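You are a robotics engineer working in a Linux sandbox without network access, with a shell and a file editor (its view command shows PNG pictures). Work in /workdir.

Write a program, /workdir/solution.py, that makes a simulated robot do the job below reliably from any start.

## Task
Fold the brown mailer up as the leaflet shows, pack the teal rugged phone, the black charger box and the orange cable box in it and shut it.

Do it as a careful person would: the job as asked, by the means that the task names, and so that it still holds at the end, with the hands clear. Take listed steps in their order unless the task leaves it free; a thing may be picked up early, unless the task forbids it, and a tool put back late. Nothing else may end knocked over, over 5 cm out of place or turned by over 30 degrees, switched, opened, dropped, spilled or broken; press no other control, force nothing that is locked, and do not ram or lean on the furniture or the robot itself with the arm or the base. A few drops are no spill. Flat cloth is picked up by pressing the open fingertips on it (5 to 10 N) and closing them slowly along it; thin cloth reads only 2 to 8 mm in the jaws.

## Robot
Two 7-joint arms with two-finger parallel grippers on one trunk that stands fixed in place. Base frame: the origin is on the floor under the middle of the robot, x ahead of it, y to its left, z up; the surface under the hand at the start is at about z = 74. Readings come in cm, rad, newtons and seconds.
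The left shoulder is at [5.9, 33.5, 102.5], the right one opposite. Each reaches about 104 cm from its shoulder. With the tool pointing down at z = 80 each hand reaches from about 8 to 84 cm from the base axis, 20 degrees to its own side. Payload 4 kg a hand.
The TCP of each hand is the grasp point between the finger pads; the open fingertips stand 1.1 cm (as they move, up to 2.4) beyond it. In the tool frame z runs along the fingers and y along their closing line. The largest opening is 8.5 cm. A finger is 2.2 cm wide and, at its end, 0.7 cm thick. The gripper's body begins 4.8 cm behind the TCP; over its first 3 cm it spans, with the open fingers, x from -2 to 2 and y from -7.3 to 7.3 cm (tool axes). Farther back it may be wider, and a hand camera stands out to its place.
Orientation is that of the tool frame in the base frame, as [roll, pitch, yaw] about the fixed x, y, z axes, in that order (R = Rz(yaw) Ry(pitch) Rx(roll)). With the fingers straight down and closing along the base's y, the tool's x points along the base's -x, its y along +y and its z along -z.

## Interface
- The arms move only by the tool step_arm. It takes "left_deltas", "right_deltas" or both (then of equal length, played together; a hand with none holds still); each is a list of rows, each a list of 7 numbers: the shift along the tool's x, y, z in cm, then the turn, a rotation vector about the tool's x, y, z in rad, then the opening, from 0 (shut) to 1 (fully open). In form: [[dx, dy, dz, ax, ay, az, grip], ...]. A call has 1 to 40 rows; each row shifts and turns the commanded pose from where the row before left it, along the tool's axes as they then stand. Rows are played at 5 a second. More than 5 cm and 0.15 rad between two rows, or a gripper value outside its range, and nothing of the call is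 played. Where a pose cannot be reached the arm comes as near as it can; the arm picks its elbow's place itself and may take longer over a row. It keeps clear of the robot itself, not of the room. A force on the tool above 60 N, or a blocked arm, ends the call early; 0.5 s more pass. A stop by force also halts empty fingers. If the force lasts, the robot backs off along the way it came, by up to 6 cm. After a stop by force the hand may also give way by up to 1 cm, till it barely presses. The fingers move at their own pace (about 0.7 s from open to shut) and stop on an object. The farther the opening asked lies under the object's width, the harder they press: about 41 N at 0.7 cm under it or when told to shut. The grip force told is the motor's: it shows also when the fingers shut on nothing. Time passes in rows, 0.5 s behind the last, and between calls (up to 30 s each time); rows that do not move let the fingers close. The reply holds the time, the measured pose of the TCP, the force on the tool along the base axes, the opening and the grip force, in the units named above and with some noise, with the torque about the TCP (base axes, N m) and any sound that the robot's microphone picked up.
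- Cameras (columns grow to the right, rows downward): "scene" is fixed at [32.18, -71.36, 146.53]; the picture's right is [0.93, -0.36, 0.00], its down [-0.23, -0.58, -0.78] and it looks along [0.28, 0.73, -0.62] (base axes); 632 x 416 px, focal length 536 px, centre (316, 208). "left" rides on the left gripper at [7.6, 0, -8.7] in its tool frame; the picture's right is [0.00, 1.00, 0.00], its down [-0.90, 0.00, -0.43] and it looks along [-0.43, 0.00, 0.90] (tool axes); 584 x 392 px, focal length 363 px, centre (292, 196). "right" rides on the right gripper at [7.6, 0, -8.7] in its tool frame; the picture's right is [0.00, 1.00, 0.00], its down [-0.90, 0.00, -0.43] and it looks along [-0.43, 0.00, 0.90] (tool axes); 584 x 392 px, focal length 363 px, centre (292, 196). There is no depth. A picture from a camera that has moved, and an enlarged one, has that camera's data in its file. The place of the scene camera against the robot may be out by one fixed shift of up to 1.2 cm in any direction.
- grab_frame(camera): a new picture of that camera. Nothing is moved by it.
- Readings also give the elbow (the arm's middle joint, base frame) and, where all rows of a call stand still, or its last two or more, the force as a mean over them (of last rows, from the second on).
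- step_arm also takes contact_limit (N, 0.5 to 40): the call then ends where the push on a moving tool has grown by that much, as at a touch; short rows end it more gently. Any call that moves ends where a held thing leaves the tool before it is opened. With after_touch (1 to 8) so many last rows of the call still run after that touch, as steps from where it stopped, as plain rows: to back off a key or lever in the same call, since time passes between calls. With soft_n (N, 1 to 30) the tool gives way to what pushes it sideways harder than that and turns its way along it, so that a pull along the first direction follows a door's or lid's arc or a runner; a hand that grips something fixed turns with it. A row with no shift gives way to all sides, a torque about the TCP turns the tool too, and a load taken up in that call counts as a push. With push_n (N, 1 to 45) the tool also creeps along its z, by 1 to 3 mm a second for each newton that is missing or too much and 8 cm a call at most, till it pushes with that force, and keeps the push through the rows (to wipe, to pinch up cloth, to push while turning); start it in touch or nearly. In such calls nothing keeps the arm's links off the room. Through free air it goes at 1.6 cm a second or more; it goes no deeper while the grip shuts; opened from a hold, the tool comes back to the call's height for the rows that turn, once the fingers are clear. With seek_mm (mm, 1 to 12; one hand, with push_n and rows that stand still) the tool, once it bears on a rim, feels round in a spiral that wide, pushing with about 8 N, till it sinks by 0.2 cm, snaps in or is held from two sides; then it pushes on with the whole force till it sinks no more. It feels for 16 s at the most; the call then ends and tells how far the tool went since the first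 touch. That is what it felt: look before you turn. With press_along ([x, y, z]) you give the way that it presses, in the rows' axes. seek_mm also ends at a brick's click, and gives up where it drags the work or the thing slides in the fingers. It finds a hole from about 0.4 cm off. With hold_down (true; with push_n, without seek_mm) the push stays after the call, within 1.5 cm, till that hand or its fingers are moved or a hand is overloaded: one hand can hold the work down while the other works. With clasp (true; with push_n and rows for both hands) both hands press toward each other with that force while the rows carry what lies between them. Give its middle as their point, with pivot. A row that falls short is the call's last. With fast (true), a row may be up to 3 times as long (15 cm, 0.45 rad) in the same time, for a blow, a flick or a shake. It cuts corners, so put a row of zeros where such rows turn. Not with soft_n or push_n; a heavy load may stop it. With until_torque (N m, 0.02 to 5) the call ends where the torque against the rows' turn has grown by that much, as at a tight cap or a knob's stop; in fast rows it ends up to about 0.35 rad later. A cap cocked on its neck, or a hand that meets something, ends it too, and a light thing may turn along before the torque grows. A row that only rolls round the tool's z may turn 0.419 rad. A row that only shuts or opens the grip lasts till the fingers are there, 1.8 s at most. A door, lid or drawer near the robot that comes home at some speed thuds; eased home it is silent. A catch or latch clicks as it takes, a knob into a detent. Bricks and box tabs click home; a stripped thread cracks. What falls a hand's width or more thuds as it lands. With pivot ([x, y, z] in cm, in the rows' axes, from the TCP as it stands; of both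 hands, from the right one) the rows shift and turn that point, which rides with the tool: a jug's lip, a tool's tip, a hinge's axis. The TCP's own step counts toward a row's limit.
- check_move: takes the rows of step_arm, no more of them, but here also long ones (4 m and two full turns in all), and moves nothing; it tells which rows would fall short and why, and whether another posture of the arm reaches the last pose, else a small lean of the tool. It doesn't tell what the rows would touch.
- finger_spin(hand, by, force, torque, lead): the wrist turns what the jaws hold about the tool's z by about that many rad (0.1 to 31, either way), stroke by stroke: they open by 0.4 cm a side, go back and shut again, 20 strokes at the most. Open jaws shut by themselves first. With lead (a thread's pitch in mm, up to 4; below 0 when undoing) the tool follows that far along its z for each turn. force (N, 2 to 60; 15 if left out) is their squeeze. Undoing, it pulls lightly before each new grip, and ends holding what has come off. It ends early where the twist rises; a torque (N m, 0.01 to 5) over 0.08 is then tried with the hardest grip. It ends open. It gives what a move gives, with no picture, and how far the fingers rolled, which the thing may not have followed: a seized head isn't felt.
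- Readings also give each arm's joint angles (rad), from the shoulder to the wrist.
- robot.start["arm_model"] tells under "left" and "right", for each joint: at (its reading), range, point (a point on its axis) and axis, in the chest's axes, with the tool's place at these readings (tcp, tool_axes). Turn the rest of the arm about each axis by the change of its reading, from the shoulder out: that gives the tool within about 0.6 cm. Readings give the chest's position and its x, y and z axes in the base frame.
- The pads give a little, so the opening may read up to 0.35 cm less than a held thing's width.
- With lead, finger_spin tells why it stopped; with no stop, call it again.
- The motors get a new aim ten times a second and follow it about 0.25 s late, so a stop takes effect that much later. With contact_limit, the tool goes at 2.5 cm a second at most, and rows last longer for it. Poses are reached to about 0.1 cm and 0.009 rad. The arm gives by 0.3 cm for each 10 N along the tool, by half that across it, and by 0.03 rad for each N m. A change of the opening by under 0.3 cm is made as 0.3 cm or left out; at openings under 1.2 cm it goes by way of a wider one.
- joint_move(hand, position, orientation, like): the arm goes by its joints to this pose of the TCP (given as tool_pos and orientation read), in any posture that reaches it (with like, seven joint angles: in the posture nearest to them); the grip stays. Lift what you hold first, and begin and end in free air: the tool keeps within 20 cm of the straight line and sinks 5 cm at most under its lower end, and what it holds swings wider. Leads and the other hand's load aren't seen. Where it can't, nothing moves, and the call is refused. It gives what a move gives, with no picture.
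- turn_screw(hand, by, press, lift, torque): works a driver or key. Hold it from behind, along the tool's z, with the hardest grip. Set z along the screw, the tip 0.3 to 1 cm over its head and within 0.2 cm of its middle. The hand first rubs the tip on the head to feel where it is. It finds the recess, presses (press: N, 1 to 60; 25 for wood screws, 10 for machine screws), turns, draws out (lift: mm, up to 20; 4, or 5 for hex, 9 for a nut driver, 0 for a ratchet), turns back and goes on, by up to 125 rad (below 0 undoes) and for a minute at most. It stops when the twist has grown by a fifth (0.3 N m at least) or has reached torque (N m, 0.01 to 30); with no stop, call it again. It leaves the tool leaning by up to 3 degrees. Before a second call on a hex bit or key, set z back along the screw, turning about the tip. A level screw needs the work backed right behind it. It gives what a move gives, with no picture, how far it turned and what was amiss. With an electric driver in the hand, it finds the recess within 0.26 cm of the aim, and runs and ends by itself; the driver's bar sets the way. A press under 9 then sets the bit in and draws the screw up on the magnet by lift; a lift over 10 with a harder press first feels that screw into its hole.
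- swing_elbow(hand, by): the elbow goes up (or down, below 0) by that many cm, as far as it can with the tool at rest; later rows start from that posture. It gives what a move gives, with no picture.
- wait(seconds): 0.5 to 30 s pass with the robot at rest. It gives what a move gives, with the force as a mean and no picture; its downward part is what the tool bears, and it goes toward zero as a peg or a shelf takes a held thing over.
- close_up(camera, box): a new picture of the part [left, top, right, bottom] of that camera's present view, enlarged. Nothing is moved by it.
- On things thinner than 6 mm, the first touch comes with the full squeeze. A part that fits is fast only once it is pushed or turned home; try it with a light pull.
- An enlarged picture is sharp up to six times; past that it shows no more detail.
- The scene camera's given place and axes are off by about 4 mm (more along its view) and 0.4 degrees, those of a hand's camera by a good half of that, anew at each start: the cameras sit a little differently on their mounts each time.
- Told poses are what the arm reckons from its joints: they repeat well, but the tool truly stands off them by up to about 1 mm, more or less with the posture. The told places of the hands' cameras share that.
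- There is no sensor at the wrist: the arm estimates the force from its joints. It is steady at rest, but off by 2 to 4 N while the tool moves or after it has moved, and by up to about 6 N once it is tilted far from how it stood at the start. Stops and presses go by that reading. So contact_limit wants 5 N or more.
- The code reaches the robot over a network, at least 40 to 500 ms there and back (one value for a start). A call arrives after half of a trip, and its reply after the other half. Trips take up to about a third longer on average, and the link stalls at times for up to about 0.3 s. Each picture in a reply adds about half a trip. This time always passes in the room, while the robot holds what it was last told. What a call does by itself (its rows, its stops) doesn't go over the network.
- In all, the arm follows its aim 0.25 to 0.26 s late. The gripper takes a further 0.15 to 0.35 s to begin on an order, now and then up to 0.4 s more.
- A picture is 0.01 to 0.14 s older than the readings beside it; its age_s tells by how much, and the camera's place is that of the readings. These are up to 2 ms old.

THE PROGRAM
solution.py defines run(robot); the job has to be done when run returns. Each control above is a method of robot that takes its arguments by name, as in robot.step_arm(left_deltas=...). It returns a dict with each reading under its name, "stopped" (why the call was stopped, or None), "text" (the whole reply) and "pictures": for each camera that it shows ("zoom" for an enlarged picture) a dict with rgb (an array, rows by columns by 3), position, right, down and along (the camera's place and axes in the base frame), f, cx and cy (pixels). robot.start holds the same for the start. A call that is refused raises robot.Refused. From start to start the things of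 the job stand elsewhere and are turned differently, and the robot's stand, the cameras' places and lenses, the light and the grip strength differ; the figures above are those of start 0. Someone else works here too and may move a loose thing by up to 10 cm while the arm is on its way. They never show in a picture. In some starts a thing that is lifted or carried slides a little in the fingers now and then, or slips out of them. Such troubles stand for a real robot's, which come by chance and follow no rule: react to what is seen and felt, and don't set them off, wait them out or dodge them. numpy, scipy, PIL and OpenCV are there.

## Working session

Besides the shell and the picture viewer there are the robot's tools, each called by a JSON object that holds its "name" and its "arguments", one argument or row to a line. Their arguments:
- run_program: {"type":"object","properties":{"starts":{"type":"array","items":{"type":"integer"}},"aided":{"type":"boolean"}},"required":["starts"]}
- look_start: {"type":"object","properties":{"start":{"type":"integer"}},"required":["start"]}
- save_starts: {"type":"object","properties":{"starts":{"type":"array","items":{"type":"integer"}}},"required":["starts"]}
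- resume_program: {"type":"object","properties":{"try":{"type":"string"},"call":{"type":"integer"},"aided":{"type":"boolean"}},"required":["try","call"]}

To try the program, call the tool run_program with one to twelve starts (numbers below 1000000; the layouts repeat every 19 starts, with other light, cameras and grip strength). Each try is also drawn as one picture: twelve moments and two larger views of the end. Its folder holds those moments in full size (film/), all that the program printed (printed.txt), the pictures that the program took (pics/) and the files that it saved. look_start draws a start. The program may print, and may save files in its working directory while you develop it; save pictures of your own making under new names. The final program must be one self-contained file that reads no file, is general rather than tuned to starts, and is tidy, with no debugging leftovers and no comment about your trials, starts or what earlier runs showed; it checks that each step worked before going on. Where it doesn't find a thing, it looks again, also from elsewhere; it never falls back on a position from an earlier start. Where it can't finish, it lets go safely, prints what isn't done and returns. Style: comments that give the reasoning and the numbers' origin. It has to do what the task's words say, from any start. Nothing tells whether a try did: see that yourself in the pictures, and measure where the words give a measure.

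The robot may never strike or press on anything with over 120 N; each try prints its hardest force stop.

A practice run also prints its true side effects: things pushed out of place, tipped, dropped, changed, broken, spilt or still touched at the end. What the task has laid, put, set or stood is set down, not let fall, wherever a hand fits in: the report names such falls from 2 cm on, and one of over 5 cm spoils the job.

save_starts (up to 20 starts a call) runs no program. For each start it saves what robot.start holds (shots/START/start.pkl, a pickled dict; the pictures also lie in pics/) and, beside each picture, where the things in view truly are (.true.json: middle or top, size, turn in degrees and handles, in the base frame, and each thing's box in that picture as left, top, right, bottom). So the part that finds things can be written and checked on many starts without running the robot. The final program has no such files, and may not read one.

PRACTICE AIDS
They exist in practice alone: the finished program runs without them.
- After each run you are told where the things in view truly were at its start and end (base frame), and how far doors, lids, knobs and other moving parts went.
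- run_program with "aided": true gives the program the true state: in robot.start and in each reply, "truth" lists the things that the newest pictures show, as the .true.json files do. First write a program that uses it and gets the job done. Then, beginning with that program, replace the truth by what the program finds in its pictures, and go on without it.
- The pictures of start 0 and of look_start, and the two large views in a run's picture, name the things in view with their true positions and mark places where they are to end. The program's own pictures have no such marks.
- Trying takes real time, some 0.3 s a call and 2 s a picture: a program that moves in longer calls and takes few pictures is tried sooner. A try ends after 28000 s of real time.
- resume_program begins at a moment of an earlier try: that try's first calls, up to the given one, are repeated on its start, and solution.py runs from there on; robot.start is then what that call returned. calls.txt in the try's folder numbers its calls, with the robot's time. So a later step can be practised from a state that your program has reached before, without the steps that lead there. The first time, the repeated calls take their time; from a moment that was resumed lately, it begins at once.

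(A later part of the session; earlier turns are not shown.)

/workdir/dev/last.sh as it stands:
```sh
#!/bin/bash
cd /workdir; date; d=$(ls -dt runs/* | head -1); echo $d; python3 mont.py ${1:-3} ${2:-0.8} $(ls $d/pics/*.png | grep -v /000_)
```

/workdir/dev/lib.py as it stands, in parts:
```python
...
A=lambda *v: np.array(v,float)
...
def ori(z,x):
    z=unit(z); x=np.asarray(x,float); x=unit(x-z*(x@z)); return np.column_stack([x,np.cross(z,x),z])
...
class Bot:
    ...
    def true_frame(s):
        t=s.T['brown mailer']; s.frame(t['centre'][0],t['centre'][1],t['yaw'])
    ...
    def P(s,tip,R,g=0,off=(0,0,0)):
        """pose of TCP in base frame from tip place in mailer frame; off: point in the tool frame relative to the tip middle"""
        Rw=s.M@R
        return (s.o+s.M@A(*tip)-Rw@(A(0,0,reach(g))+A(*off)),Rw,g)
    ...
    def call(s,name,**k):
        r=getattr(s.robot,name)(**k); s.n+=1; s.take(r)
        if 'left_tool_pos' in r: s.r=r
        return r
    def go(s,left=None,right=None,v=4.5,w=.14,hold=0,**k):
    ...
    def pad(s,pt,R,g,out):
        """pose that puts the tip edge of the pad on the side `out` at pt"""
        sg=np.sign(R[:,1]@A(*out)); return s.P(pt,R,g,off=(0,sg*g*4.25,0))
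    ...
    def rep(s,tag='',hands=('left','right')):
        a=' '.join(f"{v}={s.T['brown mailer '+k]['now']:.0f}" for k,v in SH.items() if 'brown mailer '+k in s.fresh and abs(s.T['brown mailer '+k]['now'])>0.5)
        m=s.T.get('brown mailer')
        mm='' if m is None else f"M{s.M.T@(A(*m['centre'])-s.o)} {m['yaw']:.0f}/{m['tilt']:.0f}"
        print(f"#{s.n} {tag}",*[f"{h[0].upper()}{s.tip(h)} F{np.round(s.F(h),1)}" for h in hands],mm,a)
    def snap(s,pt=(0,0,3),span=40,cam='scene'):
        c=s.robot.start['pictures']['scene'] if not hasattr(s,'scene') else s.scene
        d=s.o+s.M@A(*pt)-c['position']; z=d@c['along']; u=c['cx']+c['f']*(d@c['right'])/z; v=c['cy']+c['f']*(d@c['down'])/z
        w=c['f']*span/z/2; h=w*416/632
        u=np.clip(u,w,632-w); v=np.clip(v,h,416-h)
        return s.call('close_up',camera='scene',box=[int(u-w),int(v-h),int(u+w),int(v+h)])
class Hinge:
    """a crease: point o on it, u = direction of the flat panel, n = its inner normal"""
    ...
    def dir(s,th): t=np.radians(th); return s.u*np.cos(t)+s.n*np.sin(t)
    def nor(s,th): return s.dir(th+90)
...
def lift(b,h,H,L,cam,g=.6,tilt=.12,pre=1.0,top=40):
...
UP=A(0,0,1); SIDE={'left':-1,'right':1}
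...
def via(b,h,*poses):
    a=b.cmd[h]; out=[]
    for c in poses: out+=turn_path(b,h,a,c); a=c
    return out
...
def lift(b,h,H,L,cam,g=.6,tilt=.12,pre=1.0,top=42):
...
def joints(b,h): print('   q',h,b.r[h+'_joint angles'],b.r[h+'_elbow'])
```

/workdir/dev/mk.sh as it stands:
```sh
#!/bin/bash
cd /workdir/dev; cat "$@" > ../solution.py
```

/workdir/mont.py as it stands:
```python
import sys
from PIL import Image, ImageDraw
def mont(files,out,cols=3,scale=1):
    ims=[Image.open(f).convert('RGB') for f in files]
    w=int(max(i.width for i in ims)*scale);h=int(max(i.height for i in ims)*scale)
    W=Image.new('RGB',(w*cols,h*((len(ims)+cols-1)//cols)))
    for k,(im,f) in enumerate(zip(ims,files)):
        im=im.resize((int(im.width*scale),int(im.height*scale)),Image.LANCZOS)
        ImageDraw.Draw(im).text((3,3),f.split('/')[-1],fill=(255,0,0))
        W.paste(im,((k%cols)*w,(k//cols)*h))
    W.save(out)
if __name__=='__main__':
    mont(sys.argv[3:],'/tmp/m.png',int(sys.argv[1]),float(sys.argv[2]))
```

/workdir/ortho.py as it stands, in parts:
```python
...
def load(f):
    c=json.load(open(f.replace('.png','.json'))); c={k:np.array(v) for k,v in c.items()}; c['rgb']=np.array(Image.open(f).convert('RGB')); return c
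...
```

View /workdir/start0/pics/000_scene.png

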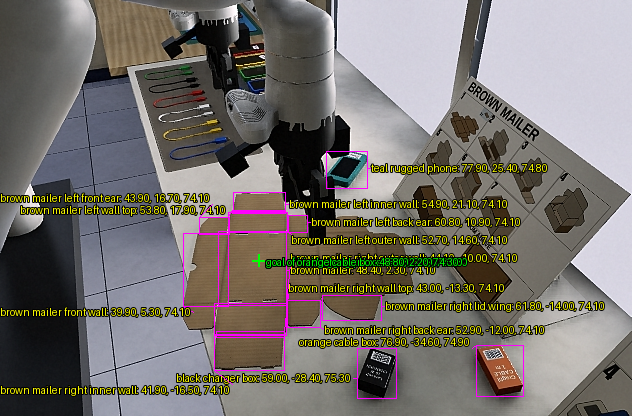

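```bash
cd /workdir; ls runs | tail -3; d=$(ls -dt runs/* | head -1); ls $d $d/pics; cat $d/printed.txt | cut -c1-260; python3 - <<'E'
import json,glob,pickle,numpy as np
for s in range(19):
    T={}
    for f in glob.glob(f'shots/{s}/pics/*.true.json'):
        j=json.load(open(f)); j=j if isinstance(j,list) else j.get('things',j)
        for t in j: T[t['name']]=t
    if s==0: print([k for k in T if 'mailer' not in k]); print(T['brown mailer'])
    print(s,*[(k[:8],[round(x) for x in T[k]['centre'][:2]],round(T[k].get('yaw',0))) for k in T if k in('brown mailer','teal rugged phone','black charger box','orange cable box') or 'leaflet' in k])
E
```

```text
010_start9
011_start16
012_start16
runs/012_start16:
calls.txt
film
film.png
pics
printed.txt
solution.py

runs/012_start16/pics:
000_left.json
000_left.png
000_right.json
000_right.png
000_scene.json
000_scene.png
027_right.json
027_right.png
030_zoom.json
030_zoom.png
035_zoom.json
035_zoom.png
040_right.json
040_right.png
041_zoom.json
041_zoom.png
#4 pin L[2.47 3.45 0.37] F[-4.  -8.1 31.5] R[  2.48 -12.99  10.04] F[-0.2  0.7 -0.4] M[0.  0.  0.1] -98/0 
#8 62 R[ 2.49 -6.7   5.15] F[  3.2 -13.1  12.5] M[0.06 0.31 0.1 ] -97/0 F=52
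#9 134 R[ 7.09 -0.11  3.98] F[-0.3  1.   0.2] M[0.21 0.64 0.1 ] -96/0 F=23
#10 rel R[ 7.03 -5.54  9.35] F[-1.2  1.5 -0.2] M[0.21 0.64 0.1 ] -96/0 F=23
#14 pin L[-15.53  -0.09   0.3 ] F[-0.6 -6.2 30.6] R[ 7.04 -5.53  9.35] F[-0.9 -0.4 -1.6] M[0.13 0.52 0.2 ] -96/0 Lt=1 F=23
#17 in R[12.2   8.72  0.2 ] F[12.3  1.   4.8] M[0.13 0.52 0.2 ] -96/0 Lt=1
#18 ear R[10.82  8.75  3.8 ] F[10.9  1.4  5.8] M[0.11 0.62 0.2 ] -95/0 Lt=1 Rbe=41
#19 slid R[10.2   8.99  3.03] F[-0.4  2.3 -0.6] M[-0.03  0.91  0.2 ] -94/1 Lt=1 Lbe=1 Rbe=56 Rw=1
#21 pinch R[10.54  8.73  2.74] F[-2.6  1.3  0.1] M[0.09 0.82 0.2 ] -95/0 Lt=2 Lo=-1 B=-1 Lbe=1 Rbe=61 Rw=1
0.36
   q right [0.051, 1.166, -0.419, 1.143, -0.264, 1.312, -0.147] [44.51, -31.71, 119.3]
#23 (45, 40) L[-15.53  -0.03   0.32] F[-2.  -5.5 31.1] R[11.58  6.71  3.5 ] F[-4.   2.1 -3. ] M[0.11 0.62 0.8 ] -96/2 Lt=4 Lo=-1 B=43 Lbe=1 Rbe=40 Rw=1
   q right [-0.302, 0.946, -0.78, 2.0, -0.202, 0.192, 0.478] [38.1, -43.69, 127.38]
#24 (90, 8) L[-15.47  -0.03   0.33] F[-0.6 -5.  30.9] R[12.37  5.99  3.14] F[ 1.3  5.4 -1.1] M[0.16 0.32 1.  ] -96/3 Lt=4 Lbe=1 Rbe=11 Rw=1
   q right [-0.545, 1.229, -0.887, 2.257, 0.429, -0.321, 1.066] [39.39, -54.1, 117.11]
#25 (132, -6) L[-15.51  -0.05   0.31] F[-1.1 -5.7 30. ] R[12.61  4.5   2.67] F[7.1 6.2 0. ] M[ 0.14 -0.28  0.8 ] -99/3 Lt=3 Lo=2 Ro=-1 Lbe=-3 Rbe=-3 Lw=-29 Rw=1
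   q right [-0.302, 1.258, -0.539, 2.473, 0.585, -1.028, 1.7] [43.89, -45.5, 115.7]
#27 back L[-15.61  -0.     0.28] F[-1.3 -4.9 32. ] R[12.39  5.3   3.13] F[ 3.3 -3.4 -1.4] M[ 0.01 -0.1   1.  ] -98/3 Lt=4 Lo=1 Ro=-1 Lfe=1 Lbe=-1 Rbe=9 Lw=-9 Rw=1
#28 open L[-15.59  -0.     0.27] F[-1.3 -5.1 32.1] R[12.25  5.49  3.19] F[-2.4  0.4 -0.8] M[ 0.01 -0.1   0.1 ] -98/0 Lt=3 B=66 Lfe=1 Lbe=-1 Rbe=14 Rw=1
#29 out L[-15.6    0.     0.26] F[-1.4 -4.8 31.9] R[17.32  4.72  7.16] F[0.5 1.7 0. ] M[ 0.11 -0.09  0.2 ] -98/0 Lt=3 Lfe=1 Lbe=-1 Rbe=16 Lw=-9 Rw=1
['teal rugged phone', 'black charger box', 'orange cable box']
{'name': 'brown mailer', 'centre': [48.4, 2.3, 74.1], 'size': [19.6, 11.8, 0.3], 'yaw': -109.0, 'tilt': 0, 'foot_top_z': [74.0, 74.3], 'box': [0, 0, 211, 176]}
0 ('brown ma', [48, 2], -109) ('teal rug', [78, 25], 133) ('black ch', [59, -28], 136) ('orange c', [77, -35], 169)
1 ('brown ma', [49, -6], -114) ('teal rug', [69, 33], -16) ('black ch', [60, -36], 8) ('orange c', [70, -32], 138)
2 ('brown ma', [36, -2], -93) ('teal rug', [73, 35], 6) ('black ch', [39, -37], -51) ('orange c', [57, -27], 56) ('mailer l', [83, 1], -87)
3 ('brown ma', [32, -7], -76) ('teal rug', [49, 30], -115) ('black ch', [27, -35], -48) ('orange c', [48, -31], 109)
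4 ('brown ma', [49, -2], -118) ('teal rug', [64, 31], -146) ('black ch', [50, -25], -96) ('orange c', [62, -44], -169)
5 ('brown ma', [57, -4], -19) ('teal rug', [71, 39], -7) ('black ch', [43, -29], -146) ('orange c', [69, -31], 180)
6 ('brown ma', [33, -10], -89) ('teal rug', [55, 18], -168) ('black ch', [47, -48], 167) ('orange c', [59, -35], 147) ('powerban', [72, -70], -90)
7 ('brown ma', [43, -8], -71) ('teal rug', [41, 29], 176) ('black ch', [45, -40], -149) ('orange c', [69, -40], 149)
8 ('brown ma', [40, 2], -84) ('teal rug', [67, 31], 102) ('black ch', [60, -20], 25) ('orange c', [56, -30], -41)
9 ('brown ma', [47, -11], -92) ('teal rug', [56, 20], 109) ('black ch', [48, -40], -133) ('orange c', [65, -35], -19)
10 ('brown ma', [52, 14], 150) ('teal rug', [66, 36], 46) ('black ch', [70, -16], -175) ('orange c', [44, -23], -140)
11 ('brown ma', [42, -6], -112) ('teal rug', [58, 24], -68) ('black ch', [45, -42], 58) ('orange c', [59, -33], 110)
12 ('brown ma', [60, 0], 133) ('teal rug', [58, 34], -49) ('black ch', [41, -30], 83) ('orange c', [66, -31], -25)
13 ('brown ma', [37, 4], -59) ('teal rug', [51, 36], -143) ('black ch', [37, -24], -104) ('orange c', [48, -26], -37) ('mailer l', [78, -8], -91)
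14 ('brown ma', [49, -16], -87) ('teal rug', [64, 30], -93) ('black ch', [36, -43], 18) ('orange c', [62, -43], 86)
15 ('brown ma', [50, -10], -80) ('teal rug', [72, 22], 55) ('black ch', [64, -30], 8) ('orange c', [42, -35], 26)
16 ('brown ma', [41, 9], -98) ('teal rug', [56, 34], -107) ('black ch', [66, -17], -84) ('orange c', [38, -26], 179)
17 ('brown ma', [42, -6], -86) ('teal rug', [56, 18], 27) ('black ch', [63, -25], 176) ('orange c', [50, -38], 96)
18 ('brown ma', [35, 2], -77) ('teal rug', [60, 32], 148) ('black ch', [62, -15], 9) ('orange c', [42, -26], -85)
```

```bash
cd /workdir; cat > dev/steps.py <<'E'
HAND={-1:'left',1:'right'}
def hold_R(s): return ori((-.35*s,0,-1),(s,0,0))
def pin(b,s,xy,R=None,other=None):
    h=HAND[s]; R=hold_R(s) if R is None else R
    b.go(**{h:via(b,h,b.P((xy[0]+s*3,xy[1],12),R))},**(other or {}))
    b.pin(h,xy,R,n=32)
def unpin(b,s,to=(14,-3,16)):
    h=HAND[s]; p,R=b.cmd[h]
    b.go(**{h:[(p-R[:,2]*9,R,0),b.P((to[0]*s,to[1],to[2]),b.M.T@R)]})
def front_wall(b):
    R2=ori((-0.3,0.15,-1),(-1,0,0)); g=.6
    pin(b,-1,(-1,3),other=dict(right=via(b,'right',b.P((3.5,-13,10),ori((0,0,-1),(-1,0,0)),g)))); b.true_frame(); b.rep('pin')
    H=Hinge((3.5,-5.91,.15),(0,-1,0))
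    R,path=lift(b,'right',H,6.15,(-1,0,0))
    b.go(right=path); b.rep('42',['right'])
    b.go(right=[b.pad((3.5,-12.8,3.4),R,g,H.u),b.pad((6,-12.8,.9),R2,g,H.u)]); b.rep('off',['right'])
    H.o[0]=6
    at=lambda t:b.pad(H.at(t,5.8)-UP*1.1*min(1,max(0,(110-t)/20)) if t<=90 else H.at(t,4.7),R2,g,H.u)
    b.go(right=[at(t) for t in (18,26,36,48,62,76,90,105,120,128,133)]); b.rep('133',['right'])
    b.go(right=[at(t) for t in (120,100)]+[b.pad((6,-7.5,5),R2,g,H.u),b.pad((8,-7.5,9),R2,g,H.u)]); b.rep('rel',['right'])
def ear_pose(b,s,f,th,ph,be,g,d=2.8,r=3.0,pad=False):
    W=Hinge((9.48*s,5.91*f,.15),(0,f,0)); E=Hinge(W.at(th,r,0),(s,0,0),W.nor(th))
    be=np.radians(be); R=ori(-(np.cos(be)*E.dir(ph)+np.sin(be)*W.dir(th)),W.dir(th))
    return b.pad(E.at(ph,d),R,g,-E.nor(ph)) if pad else b.P(E.at(ph,d,0),R,g)
def back_wall(b):
    b.true_frame()
    H=Hinge((9.48,8.6,.15),(1,0,0))
    R,path=lift(b,'right',H,5.32,(0,1,0)); b.rep('in',['right'])
    b.go(right=path); b.rep('ear',['right'])
    b.go(right=[b.pad(H.at(52,4.3),R,.6,H.u),ear_pose(b,1,1,0,62,10,.4,3.6,pad=True),ear_pose(b,1,1,0,62,35,.2,pad=True)])
    b.go(right=ear_pose(b,1,1,0,62,35,0),hold=3); b.rep('pinch',['right']); print(b.r['right_gripper_width'])
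    unpin(b,-1,(24,-3,18))
    b.call('grab_frame',camera='scene')
    for seg in (((10,60),(20,55),(30,50),(45,40),(60,30),(75,18),(90,8)),((105,0),(120,-6),(133,-10))):
        b.go(right=[ear_pose(b,1,1,t,p,35,0) for t,p in seg]); b.rep(str(seg[-1]),['right'])
    joints(b,'right'); b.snap((0,0,5),50); b.rep()
    b.go(right=[ear_pose(b,1,1,t,p,35,0) for t,p in ((120,-4),(105,0),(88,10))])
    b.go(right=ear_pose(b,1,1,88,10,35,.4),hold=2)
    b.go(right=ear_pose(b,1,1,88,10,35,.4,d=8,r=7))
    b.snap((0,0,5),50); b.rep('out',[])
def tip_against(b,pt,R,n):
    """closed fingers whose tip touches, at pt, a face with outward normal n"""
    return b.P(pt+n*(1.1*abs(n@R[:,0])+.75*abs(n@R[:,1])),R)
def ears(b,s,top=128):
    h=HAND[s]
    for f in (1,-1):
        R=ori((-.7*s,.25*f,-1),(s,0,0)); E=Hinge((9.48*s,5.91*f,4.3),(s,0,0),(0,-f,0))
        at=lambda t,r=3.7:tip_against(b,E.at(t,r),R,-E.nor(t))
        b.go(**{h:via(b,h,b.P((19*s,5*f,9),R),b.P((17*s,8.5*f,4.3),R))+[at(-18)]+[at(t) for t in (0,20,40,60,80,100,116,top)]}); b.rep('ear',[h])
        b.go(**{h:[at(t) for t in (105,80)]+[b.P((15*s,2*f,7),R)]})
    b.snap((0,0,5),50); b.rep('ears',[])
E
cat > dev/e4.py <<'E'
def run(robot):
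    b=Bot(robot); b.true_frame()
    front_wall(b); back_wall(b)
    b.true_frame(); pin(b,-1,(-3,-1)); b.true_frame(); b.rep('pin')
    ears(b,1)
    unpin(b,-1,(19,0,12))
    b.true_frame(); pin(b,1,(3,-1)); b.true_frame(); b.rep('pin')
    ears(b,-1)
E
dev/mk.sh lib.py steps.py e4.py
```

```text
(no output)
```

{"name": "run_program", "arguments": {
  "starts": [16],
  "aided": true
}}

```text
start 16: the program ran to its end; ended at 110 s after 45 calls; force stops 0; side effects: mailer is still touched; picture: runs/013_start16/film.png
truly, at the start (base frame, cm): brown mailer middle [41.4, 8.6, 74.1], turned -98.0 degrees; teal rugged phone middle [56.2, 34.4, 74.8], turned -107.0 degrees; brown mailer inside top [41.8, 8.5, 74.3], turned -98.0 degrees; black charger box middle [65.7, -16.9, 75.3], turned -84.0 degrees; orange cable box middle [37.8, -25.9, 74.9], turned 179.0 degrees; brown mailer left back ear middle [51.9, 19.4, 74.1], turned to 0.0 degrees (shut 90.0, open 0.0); brown mailer left wall top middle [43.6, 24.9, 74.1], turned to 0.0 degrees (shut 90.0, open 0.0); brown mailer left outer wall middle [43.1, 21.4, 74.1], turned to -0.0 degrees (shut 90.0, open 0.0); brown mailer left inner wall middle [44.1, 28.3, 74.1], turned to 0.0 degrees (shut 90.0, open 0.0); brown mailer left lid wing middle [60.7, 17.1, 74.1], turned to 0.0 degrees (shut 90.0, open 0.0); brown mailer back wall middle [50.4, 7.4, 74.1], turned to -0.0 degrees (shut 90.0, open 0.0); brown mailer left front ear middle [34.2, 21.8, 74.1], turned to -0.0 degrees (shut 90.0, open 0.0); brown mailer right back ear middle [48.7, -4.6, 74.1], turned to -0.0 degrees (shut 90.0, open 0.0); brown mailer right inner wall middle [38.8, -11.2, 74.1], turned to 0.0 degrees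 (shut 90.0, open 0.0); brown mailer right lid wing middle [57.8, -4.8, 74.1], turned to 0.0 degrees (shut 90.0, open 0.0); brown mailer right wall top middle [39.2, -7.8, 74.1], turned to 0.0 degrees (shut 90.0, open 0.0)
truly, at the end (base frame, cm): brown mailer middle [42.7, 8.9, 74.1], turned -99.0 degrees; teal rugged phone middle [56.2, 34.4, 74.8], turned -107.0 degrees; brown mailer inside top [43.1, 8.9, 74.3], turned -99.0 degrees; black charger box middle [65.7, -16.9, 75.3], turned -84.0 degrees; orange cable box middle [37.8, -25.9, 74.9], turned 179.0 degrees; brown mailer front wall middle [35.4, 10.1, 76.9], turned to 62.1 degrees (shut 90.0, open 0.0); brown mailer left wall top middle [45.2, 25.2, 74.2], turned to 0.1 degrees (shut 90.0, open 0.0); brown mailer left front ear middle [39.1, 20.6, 77.8], turned to 57.0 degrees (shut 90.0, open 0.0); brown mailer left inner wall middle [45.8, 28.6, 74.2], turned to -0.1 degrees (shut 90.0, open 0.0); brown mailer left outer wall middle [44.7, 21.8, 74.2], turned to 0.1 degrees (shut 90.0, open 0.0); brown mailer right front ear middle [35.7, -1.0, 77.8], turned to 57.2 degrees (shut 90.0, open 0.0); brown mailer back wall middle [49.9, 7.8, 77.0], turned to 63.0 degrees (shut 90.0, open 0.0); brown mailer left back ear middle [49.5, 18.7, 77.9], turned to 62.5 degrees (shut 90.0, open 0.0); brown mailer right back ear middle [46.2, -2.6, 77.8], turned to 58.1 degrees (shut 90.0, open 0.0); brown mailer right outer wall middle [40.7, -3.9, 74.2], turned to 0.3 degrees (shut 90.0, open 0.0); brown mailer right wall top middle [40.1, -7.3, 74.2], turned to -0.0 degrees (shut 90.0, open 0.0)
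truly, parts that move: brown mailer left back ear turns from 90 (shut) to 0 (open) degrees: 0 at the start, -1.3 to 118.2 on the way, 62.5 at the end; brown mailer left wall top turns from 90 (shut) to 0 (open) degrees: 0 at the start, 0 to 0.3 on the way, 0.1 at the end; brown mailer left outer wall turns from 90 (shut) to 0 (open) degrees: -0 at the start, -0 to 0.5 on the way, 0.1 at the end; brown mailer left inner wall turns from 90 (shut) to 0 (open) degrees: 0 at the start, -0.1 to 0 on the way, -0.1 at the end; brown mailer left lid wing turns from 90 (shut) to 0 (open) degrees: 0 at the start, 0 to 0.1 on the way, 0.1 at the end; brown mailer back wall turns from 90 (shut) to 0 (open) degrees: -0 at the start, -0.3 to 130.9 on the way, 63 at the end; brown mailer left front ear turns from 90 (shut) to 0 (open) degrees: -0 at the start, -0 to 113 on the way, 57 at the end; brown mailer right back ear turns from 90 (shut) to 0 (open) degrees: -0 at the start, -11.5 to 115 on the way, 58.1 at the end
#4 pin L[-1.07  2.98  0.56] F[ -3.  -10.1  31.3] R[  3.51 -13.03   9.99] F[0.4 1.2 0.3] M[0.  0.  0.1] -98/0 
#8 42 R[ 3.57 -7.73  4.04] F[ 2.2 -9.4  1. ] M[0.04 0.41 0.1 ] -97/0 F=37
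#9 off R[  5.94 -10.23   1.36] F[0.9 0.2 1. ] M[0.04 0.41 0.1 ] -97/0 F=13
#10 133 R[ 5.83 -0.28  4.39] F[-2.2 -1.7  5.7] M[0.04 0.41 0.1 ] -97/0 F=125
#11 rel R[ 7.95 -4.95  9.4 ] F[-0.7  0.  -0.3] M[0.04 0.41 0.1 ] -97/0 F=63
#14 in R[12.28  8.83  0.19] F[13.5  2.7  5.5] M[-0.01  0.1   0.1 ] -97/0 F=63
#15 ear R[10.87  8.84  3.87] F[8.5 2.3 7.2] M[-0.01  0.1   0.1 ] -97/0 F=63 Rbe=42
#17 pinch R[10.47  8.86  2.88] F[-5.9  3.5  2.8] M[-0.22  0.17  0.1 ] -94/0 F=62 Rbe=61
0.36
#20 (90, 8) R[12.32  5.45  3.13] F[-0.3  0.2 -0.4] M[ 0.07 -0.6   0.5 ] -94/2 F=62 B=89 Rbe=11
#21 (133, -10) R[12.25  4.11  2.68] F[-0.1  1.3  0.7] M[-0.58 -0.17  0.4 ] -99/2 F=62 B=131 Rbe=-12
   q right [-0.257, 1.148, -0.492, 2.428, 0.649, -0.913, 1.597] [42.89, -43.31, 120.0]
#22  L[-23.98  -2.97  16.49] F[-0.2 -2.5  1.5] R[12.25  4.11  2.68] F[-0.1  1.3  0.7] M[-0.58 -0.17  0.4 ] -99/2 F=62 B=131 Rbe=-12
#26 out M[-0.55  0.34  0.1 ] -100/0 B=65 Rbe=10
#30 pin L[-3.13 -1.06  0.58] F[-4.3 -9.4 32.6] R[17.76  5.24  7.18] F[-0.4  0.9 -1. ] M[0.  0.  0.1] -100/0 F=61 B=65 Lbe=-1 Rbe=10
#31 ear R[8.24 2.09 4.22] F[ 1.   1.1 -1. ] M[-0.02  0.1   0.1 ] -100/0 F=61 B=74 Lbe=-1 Rbe=115
#33 ear R[ 8.18 -2.23  4.29] F[-0.6  2.8  1.2] M[-0.36  0.34  0.1 ] -101/0 F=69 B=63 Lbe=-1 Rfe=113 Rbe=58
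#35 ears M[-0.36  0.34  0.1 ] -101/0 F=63 B=63 Lbe=-1 Rfe=57 Rbe=58
#40 pin L[-18.47  -0.59  10.75] F[ 0.1 -1.   1.7] R[ 3.16 -1.18  0.47] F[ 7.4 -4.5 29.4] M[0.  0.  0.1] -101/0 F=63 B=63 Rfe=57 Rbe=58
#41 ear L[-8.08  2.37  3.06] F[-0.9 -3.5  0.3] M[0.1  0.02 0.1 ] -101/0 F=63 B=69 Lbe=118 Rfe=57 Rbe=58
#43 ear L[-8.04 -2.1   3.02] F[-1.4 -3.3  2.8] M[0.37 0.17 0.1 ] -99/0 F=65 B=63 Lfe=113 Lbe=62 Rfe=57 Rbe=58
#45 ears M[0.37 0.17 0.1 ] -99/0 F=62 B=63 Lfe=57 Lbe=62 Rfe=57 Rbe=58
```

```bash
cd /workdir; for d in runs/00[4-9]* runs/01[01]*; do echo == $d; grep -o '^#[0-9]* [^ ]*\|F=[0-9]*' $d/printed.txt | tr '\n' ' ' | cut -c1-700; echo; done; cat runs/011*/calls.txt | cut -c1-120 | head -40; cat runs/013*/calls.txt | cut -c1-120 | head -14
```

```text
== runs/004_start0
#1  #2  #3 touchL #4 press #5 touchR #6 still #7 still #8 still #9 up #10 up #11 up #13 in #14 in #15 in #16 in #17 in #18 in #19 lift #20 lift #21 lift #22 lift #23 lift #24 lift #26 lift #27 lift #28 lift #29 lift #30 lift #31 lift 

== runs/005_start16
#3 press #5 yside #6 in #7 in #8 in #9 in #10 lift #11 lift #12 lift #13 lift #14 lift #16 lift #17 lift #18 lift #19 lift #20 lift #22 away #23 wait #25 xside #26 in #27 in #28 in #29 in #30 lift #31 lift #32 lift #33 lift #34 lift #36 lift #37 lift #38 lift #39 lift #40 lift #42 away #43 wait 

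== runs/006_start13
#5 in #7 40 F=1 #8 60 F=1 #9 rel F=1 #10 90 F=1 #11 rel F=1 #12 105 F=1 #13 rel F=1 #14 wait F=1 #15 120 F=1 #16 rel F=1 #17 135 F=1 #18 rel F=1 #19 160 F=1 #20 rel F=1 

== runs/006_start16
#5 in #7 40 F=1 #8 60 F=1 #9 rel F=1 #10 90 F=1 #11 rel F=1 #12 105 F=1 #13 rel F=1 #14 wait F=1 #15 120 F=1 #16 rel F=1 #17 135 F=1 #18 rel F=1 #19 160 F=1 #20 rel F=1 

== runs/006_start9
#5 in #7 40 F=1 #8 60 F=1 #9 rel F=1 #10 90 F=1 #11 rel F=1 #12 105 F=1 #13 rel F=1 #14 wait F=1 #15 120 F=1 #16 rel F=1 #17 135 F=1 #18 rel F=1 #19 160 F=1 #20 rel F=1 

== runs/007_start16
#5 in #6 10 F=8 #7 40 #8 60 #9 rel #10 90 #11 rel #12 105 #13 rel #14 wait #15 120 #16 rel #17 135 #18 rel #19 160 #20 rel 

== runs/007_start9
#5 in #6 10 F=6 #7 40 #8 60 #9 rel #10 90 #11 rel #12 105 #13 rel #14 wait #15 120 #16 rel #17 135 #18 rel #19 160 #20 rel 

== runs/008_start16
#4 pin #6 in #7 10 #8 40 #9 60 #12 rel #13 90 #14 rel #15 105 #16 rel #17 wait #18 120 #19 rel #20 135 #21 rel #22 160 #23 rel 

== runs/009_start16
#4 pin #9  #14  #19  #24  #29  #34  #39  #44  #49  

== runs/010_start16
#4 pin #7 40 #8 60 #11 rel #12 90 #13 rel #14 105 #15 rel #16 wait #17 120 #18 rel #21 135 #22 rel #23 150 #24 rel #25 170 #26 rel #27 wait 

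== runs/010_start9
#4 pin #7 40 #8 60 #11 rel #12 90 #13 rel #14 105 #15 rel #16 wait #17 120 #18 rel #21 135 #22 rel #23 150 #24 rel #25 170 #26 rel #27 wait 

== runs/011_start16
#4 pin #8  #12  #17  #22  #34  F=18 

1 4.1 s step_arm
2 7.1 s step_arm
3 9.2 s step_arm
4 10.7 s step_arm
5 12.0 s step_arm
6 14.2 s step_arm
7 17.7 s step_arm
8 18.8 s step_arm
9 20.2 s step_arm
10 22.2 s step_arm
11 25.0 s step_arm
12 26.1 s step_arm
13 27.5 s step_arm
14 29.8 s step_arm
15 31.5 s step_arm
16 33.4 s step_arm
17 34.7 s step_arm
18 36.0 s step_arm
19 38.2 s step_arm
20 40.5 s step_arm
21 43.3 s step_arm
22 44.6 s step_arm
23 46.0 s step_arm
24 48.1 s step_arm
25 49.9 s step_arm
26 51.2 s step_arm
27 52.6 s step_arm
28 54.0 s step_arm
29 55.4 s step_arm
30 56.7 s step_arm
31 58.1 s step_arm
32 59.5 s step_arm
33 60.8 s step_arm
34 62.0 s step_arm
35 63.7 s step_arm
36 65.8 s step_arm
37 67.3 s step_arm
38 69.1 s step_arm
39 70.6 s step_arm
40 79.5 s wait
1 8.0 s step_arm
2 9.6 s step_arm
3 11.5 s step_arm
4 13.1 s step_arm
5 14.6 s step_arm
6 16.7 s step_arm
7 18.4 s step_arm
8 21.0 s step_arm
9 22.8 s step_arm
10 25.9 s step_arm
11 27.8 s step_arm
12 32.5 s step_arm
13 34.5 s step_arm
14 36.2 s step_arm
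```

```bash
cd /workdir; dev/last.sh 2 0.9
```

```text
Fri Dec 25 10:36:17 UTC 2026
runs/013_start16
```

View /tmp/m.png

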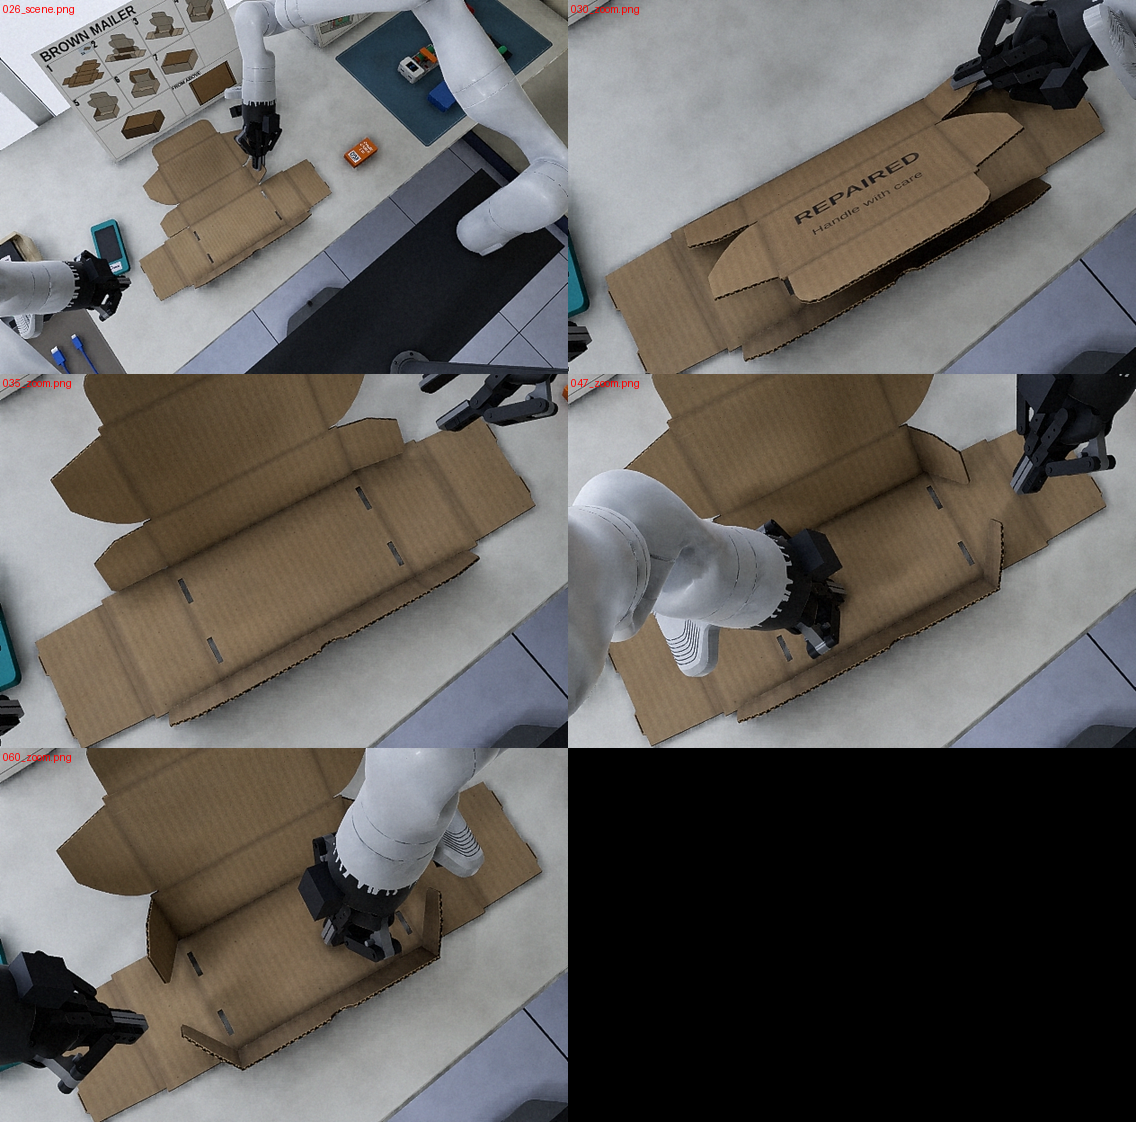

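```bash
cd /workdir; cat runs/011_start16/printed.txt | cut -c1-200; sed -n '/^def run/,$p' runs/011_start16/solution.py
```

```text
#4 pin L[2.5  3.52 0.38] F[-3.7 -6.9 30.6] R[  2.56 -12.94   4.99] F[-1.6  0.3  1. ] M[0.  0.  0.1] -98/0 
0.12 0.6 1 0 0 0.6 z0 -0.03
   15 pad [ -0.01 -10.9    1.34] F [-0.54  0.23  0.5 ] ang 0.0 w 5.08 0.0 edge [-12.06   0.  ]
#8  M[0.  0.  0.1] -98/0 
0.12 0.6 1 -0.1 0 0.6 z0 -0.05
   15 pad [  0.01 -11.6    1.21] F [ -2.65 -10.57  -3.7 ] ang 12.1 w 5.2 4.5 edge [-11.92   1.29]
#12  M[0.06 0.31 0.1 ] -97/0 
0.12 0.6 1 -0.1 1 0.6 z0 -0.05
   in pad [ -0.02 -11.72  -0.1 ] F [  0.24 -11.07   2.3 ] ang -0.0 w 5.2 6.0 edge [-12.06  -0.  ]
   15 pad [ -0.02 -11.62   1.18] F [ -1.16 -10.46  -3.  ] ang 11.9 w 5.2 4.2 edge [-11.93   1.27]
#17  M[0.06 0.31 0.1 ] -97/0 
0.05 0.9 1 -0.1 1 0.3 z0 -0.10
   in pad [ -0.06 -11.76  -0.2 ] F [-0.55 -7.55  4.4 ] ang -0.0 w 7.79 6.1 edge [-12.06  -0.  ]
   15 pad [ -0.05 -11.59   1.1 ] F [ -2.36 -10.53  -1.7 ] ang 11.9 w 7.79 4.2 edge [-11.93   1.27]
#22  M[0.06 0.31 0.1 ] -97/0 
0.12 0.6 1 -0.1 1 0.6 z0 -0.04
   in pad [ -0.04 -11.73  -0.1 ] F [-1.24 -9.87  2.8 ] ang -0.0 w 5.2 6.2 edge [-12.06  -0.  ]
   6 pad [ -0.05 -11.67   0.43] F [-1.89 -8.85 -1.5 ] ang 4.5 w 5.2 5.1 edge [-12.04   0.48]
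   12 pad [ -0.04 -11.62   0.96] F [-1.32 -9.27 -2.1 ] ang 9.7 w 5.2 4.6 edge [-11.97   1.04]
   18 pad [ -0.06 -11.47   1.58] F [-0.95 -9.02 -3.6 ] ang 15.3 w 5.2 4.5 edge [-11.84   1.62]
   24 pad [ -0.04 -11.24   2.13] F [  0.44 -10.34  -1.1 ] ang 20.8 w 5.2 5.1 edge [-11.66   2.18]
   30 pad [ -0.02 -11.01   2.68] F [-2.11 -9.39 -1.7 ] ang 26.2 w 5.2 5.1 edge [-11.43   2.72]
   36 pad [ -0.03 -10.68   3.26] F [-0.84 -7.69 -1.  ] ang 32.3 w 5.2 4.7 edge [-11.11   3.29]
   42 pad [ -0.04 -10.28   3.78] F [ 1.09 -9.94  0.8 ] ang 38.3 w 5.2 5.2 edge [-10.74   3.81]
   50 pad [-0.03 -9.86  4.28] F [ 1.15 -9.63  3.1 ] ang 44.2 w 5.2 4.4 edge [-10.32   4.29]
#34  M[0.16 0.32 0.1 ] -97/0 F=18
90 82.9 50.6
105 98.1 61.4
wait 61.5
120 113.3 73.4
135 129.9 85.4
150 139.7 100.2
def run(robot):
    b=Bot(robot); b.true_frame()
    RL=ori((0.45,0,-1),(0.3,1,0))
    b.go(left=b.P((2.5,3.5,12),ori((0.2,0,-1),(1,0,0))),right=b.P((2.5,-13,5),ori((0,0,-1),(-1,0,0))))
    b.pin('left',(2.5,3.5),RL,n=32); b.rep('pin')
    ang=lambda:b.T['brown mailer front wall']['now']
    for tilt,g,pre,dz,pause,v,ts in((.12,.6,1,0,0,.6,[15]),(.12,.6,1,-.1,0,.6,[15]),(.12,.6,1,-.1,1,.6,[15]),(.05,.9,1,-.1,1,.3,[15]),(.12,.6,1,-.1,1,.6,[6,12,18,24,30,36,42,50])):
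        R=ori((0,tilt,-1),(-1,0,0)); P=lambda y,z:b.pad((2.5,y,z),R,g,(0,-1,0))
        b.go(right=[P(-13,2),P(-12.7,.6)])
        b.shift('right',(0,0,-1.2),v=.2,contact_limit=5)
        z0=.6+(b.cmd['right'][0]-P(0,.6)[0])[2]
        def show(tag):
            e=b.M.T@(b.meas('right')[0]-P(0,0)[0]); print('  ',tag,'pad',e,'F',b.F('right'),'ang',ang(),'w',b.r['right_gripper_width'],b.r['right_finger_force'], 'edge',A(-5.91-6.15*np.cos(np.radians(ang())),6.15*np.sin(np.radians(ang()))))
        print(tilt,g,pre,dz,pause,v,'z0 %.2f'%z0)
        path=[P(-12.06+pre,z0+dz)]*2
        if pause: b.go(right=path,v=v); show('in'); path=[]
        r=6.15-pre; t0=0
        for t1 in ts:
            path+=[P(-5.91-r*np.cos(t),z0+5.75*np.sin(t)) for t in np.radians(np.arange(t0+3,t1+.1,3))]
            b.go(right=path,v=v); show(t1); path=[]; t0=t1
        b.shift('right',(0,-2.5,0)); b.rep(hands=[])
    RR2=ori((-0.3,0.15,-1),(-1,0,0)); g=.6
    H=Hinge((7,-5.91,.15),(0,-1,0)); last=45
    if ang()<10: return
    at=lambda t:b.pad(H.at(t,4.8),RR2,g,H.u)
    b.go(right=b.pad((7,-13,1.2),RR2,g,H.u))
    for th in(90,105,120,135,150):
        b.go(right=[at(t) for t in np.arange(last-30,th+1,15)]); a=ang()
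        b.go(right=[at(t) for t in np.arange(th-15,th-46,-15)]); print(th,a,ang())
        if th==105:
            b.call('wait',seconds=8); print('wait',ang())
        last=th
    b.call('grab_frame',camera='right');b.snap((0,-6,2),36)
```

```bash
cd /workdir
cat > dev/steps.py <<'E'
HAND={-1:'left',1:'right'}
def hold_R(s): return ori((-.35*s,0,-1),(s,0,0))
def pin(b,s,xy,R=None,other=None,n=32):
    h=HAND[s]; R=hold_R(s) if R is None else R
    p=b.P((*xy,.3),R)
    b.go(**{h:via(b,h,(p[0]-p[1][:,2]*11,p[1],0))},**(other or {}))
    b.pin(h,xy,R,n=n)
def unpin(b,s,to=(14,-3,16)):
    h=HAND[s]; p,R=b.cmd[h]
    b.go(**{h:[(p-R[:,2]*9,R,0),b.P((to[0]*s,to[1],to[2]),b.M.T@R)]})
def tip_against(b,pt,R,n):
    """closed fingers whose tip touches, at pt, a face with outward normal n"""
    return b.P(pt+R[:,0]*1.1*np.clip(n@R[:,0]*4,-1,1)+R[:,1]*.75*np.clip(n@R[:,1]*4,-1,1),R)
RL1=ori((.35,.25,-1),(0,-1,0))
def front_wall(b):
    R2=ori((-0.25,0.1,-1),(-1,0,0)); g=.6
    H=Hinge((4,-5.91,.15),(0,-1,0))
    R,path=lift(b,'right',H,6.15,(-1,0,0))
    b.go(right=path); b.rep('42',['right'])
    b.go(right=[b.pad((4,-12.8,3.4),R,g,H.u),b.P((6,-13.5,3),R2,0)],hold=2); b.rep('off',['right'])
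    H.o[0]=6
    at=lambda t:b.P(H.at(t,6.0)-UP*1.2+H.u*.75,R2) if t<=90 else tip_against(b,H.at(t,4.8),R2,-H.nor(t))
    b.go(right=[b.P((6,-13.2,.7),R2)]+[at(t) for t in (18,26,36,48,62,76,90,105,120,135,150,162,170,175)]); b.rep('175',['right'])
    b.go(right=[at(t) for t in (160,140,120,100)]+[b.P((6,-8.5,5),R2),b.P((8,-8.5,9),R2)]); b.rep('rel',['right'])
def ear_pose(b,s,f,th,ph,be,g,d=2.8,r=3.0,pad=False):
    W=Hinge((9.48*s,5.91*f,.15),(0,f,0)); E=Hinge(W.at(th,r,0),(s,0,0),W.nor(th))
    be=np.radians(be); R=ori(-(np.cos(be)*E.dir(ph)+np.sin(be)*W.dir(th)),W.dir(th))
    return b.pad(E.at(ph,d),R,g,-E.nor(ph)) if pad else b.P(E.at(ph,d,0),R,g)
def back_wall(b):
    H=Hinge((9.48,8.6,.15),(1,0,0))
    R,path=lift(b,'right',H,5.32,(0,1,0)); b.rep('in',['right'])
    b.go(right=path); b.rep('ear',['right'])
    b.go(right=[b.pad(H.at(52,4.3),R,.6,H.u),ear_pose(b,1,1,0,62,10,.4,3.6,pad=True),ear_pose(b,1,1,0,62,35,.2,pad=True)])
    b.go(right=ear_pose(b,1,1,0,62,35,0),hold=3); b.rep('pinch',['right']); print(b.r['right_gripper_width'])
    unpin(b,-1,(24,2,16))
    b.go(right=[ear_pose(b,1,1,t,p,35,0) for t,p in ((10,60),(20,55),(30,50),(45,40),(60,30),(75,18),(90,8),(105,0),(120,-6),(138,-10))]); b.rep('138',['right'])
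    W=Hinge((-1,5.91,.15),(0,1,0)); R=ori((.15,-.35,-1),(0,-1,0))
    at=lambda t:tip_against(b,W.at(t,4.8),R,-W.nor(t))
    b.go(left=via(b,'left',b.P((-20,9,14),R),b.P((-1,7,9),R))+[at(125),at(134),at(139)]); b.call('grab_frame',camera='scene'); b.rep('hand')
    b.go(right=ear_pose(b,1,1,138,-10,35,.25),hold=2); b.rep('open')
    b.go(right=ear_pose(b,1,1,138,-10,35,.25,d=8.5,r=7)); b.rep('out')
    b.go(left=[at(t) for t in (148,158,166,172,175)]); b.rep('175',['left']); b.snap((0,0,5),50); b.rep()
    pin(b,1,(16,-1),ori((-.7,0,-1),(0,1,0)),n=20)
    b.go(left=[at(t) for t in (165,150,135,120,105)]+[b.P((-1,9,5),R),b.P((-1,15,7),R),b.P((-22,15,12),R),b.P((-22,3,14),R)]); b.rep('left out')
    b.snap((0,0,5),50); b.rep('out',[])
def ears(b,s,top=175,more=1.3):
    h=HAND[s]
    for f in (1,-1):
        R=ori((-.65*s,.4,-1) if f>0 else (-.4*s,-.3,-1),(s,0,0)); E=Hinge((9.48*s,5.91*f,3.4),(s,0,0),(0,-f,0))
        at=lambda t,r=4.0:tip_against(b,E.at(t,r)+A(0,f*more*max(0,t-100)/75,0),R,-E.nor(t))
        b.go(**{h:via(b,h,b.P((19*s,5*f,9),R),b.P((17.5*s,9*f,3.4),R))+[at(-25)]+[at(t) for t in (0,20,40,60,80,100,120,140,155,167,top)]}); b.rep('ear',[h])
        b.go(**{h:[at(t) for t in (155,130,105,80)]+[b.P((15*s,2*f,7),R)]})
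    b.snap((0,0,5),50); b.rep('ears',[])
E
cat > dev/e4.py <<'E'
def run(robot):
    b=Bot(robot); b.true_frame()
    pin(b,-1,(-2,3),RL1,other=dict(right=via(b,'right',b.P((15,8,14),ori((0,0,-1),(0,1,0)),.6)))); b.true_frame(); b.rep('pin')
    back_wall(b)
    b.true_frame(); pin(b,-1,(-4,2.5),RL1); b.true_frame(); b.rep('pin')
    unpin(b,1,(19,-8,12))
    front_wall(b); b.true_frame()
    ears(b,1)
    unpin(b,-1,(19,0,12))
    b.true_frame(); pin(b,1,(3,-1)); b.true_frame(); b.rep('pin')
    ears(b,-1)
E
dev/mk.sh lib.py steps.py e4.py
```

```text
(no output)
```

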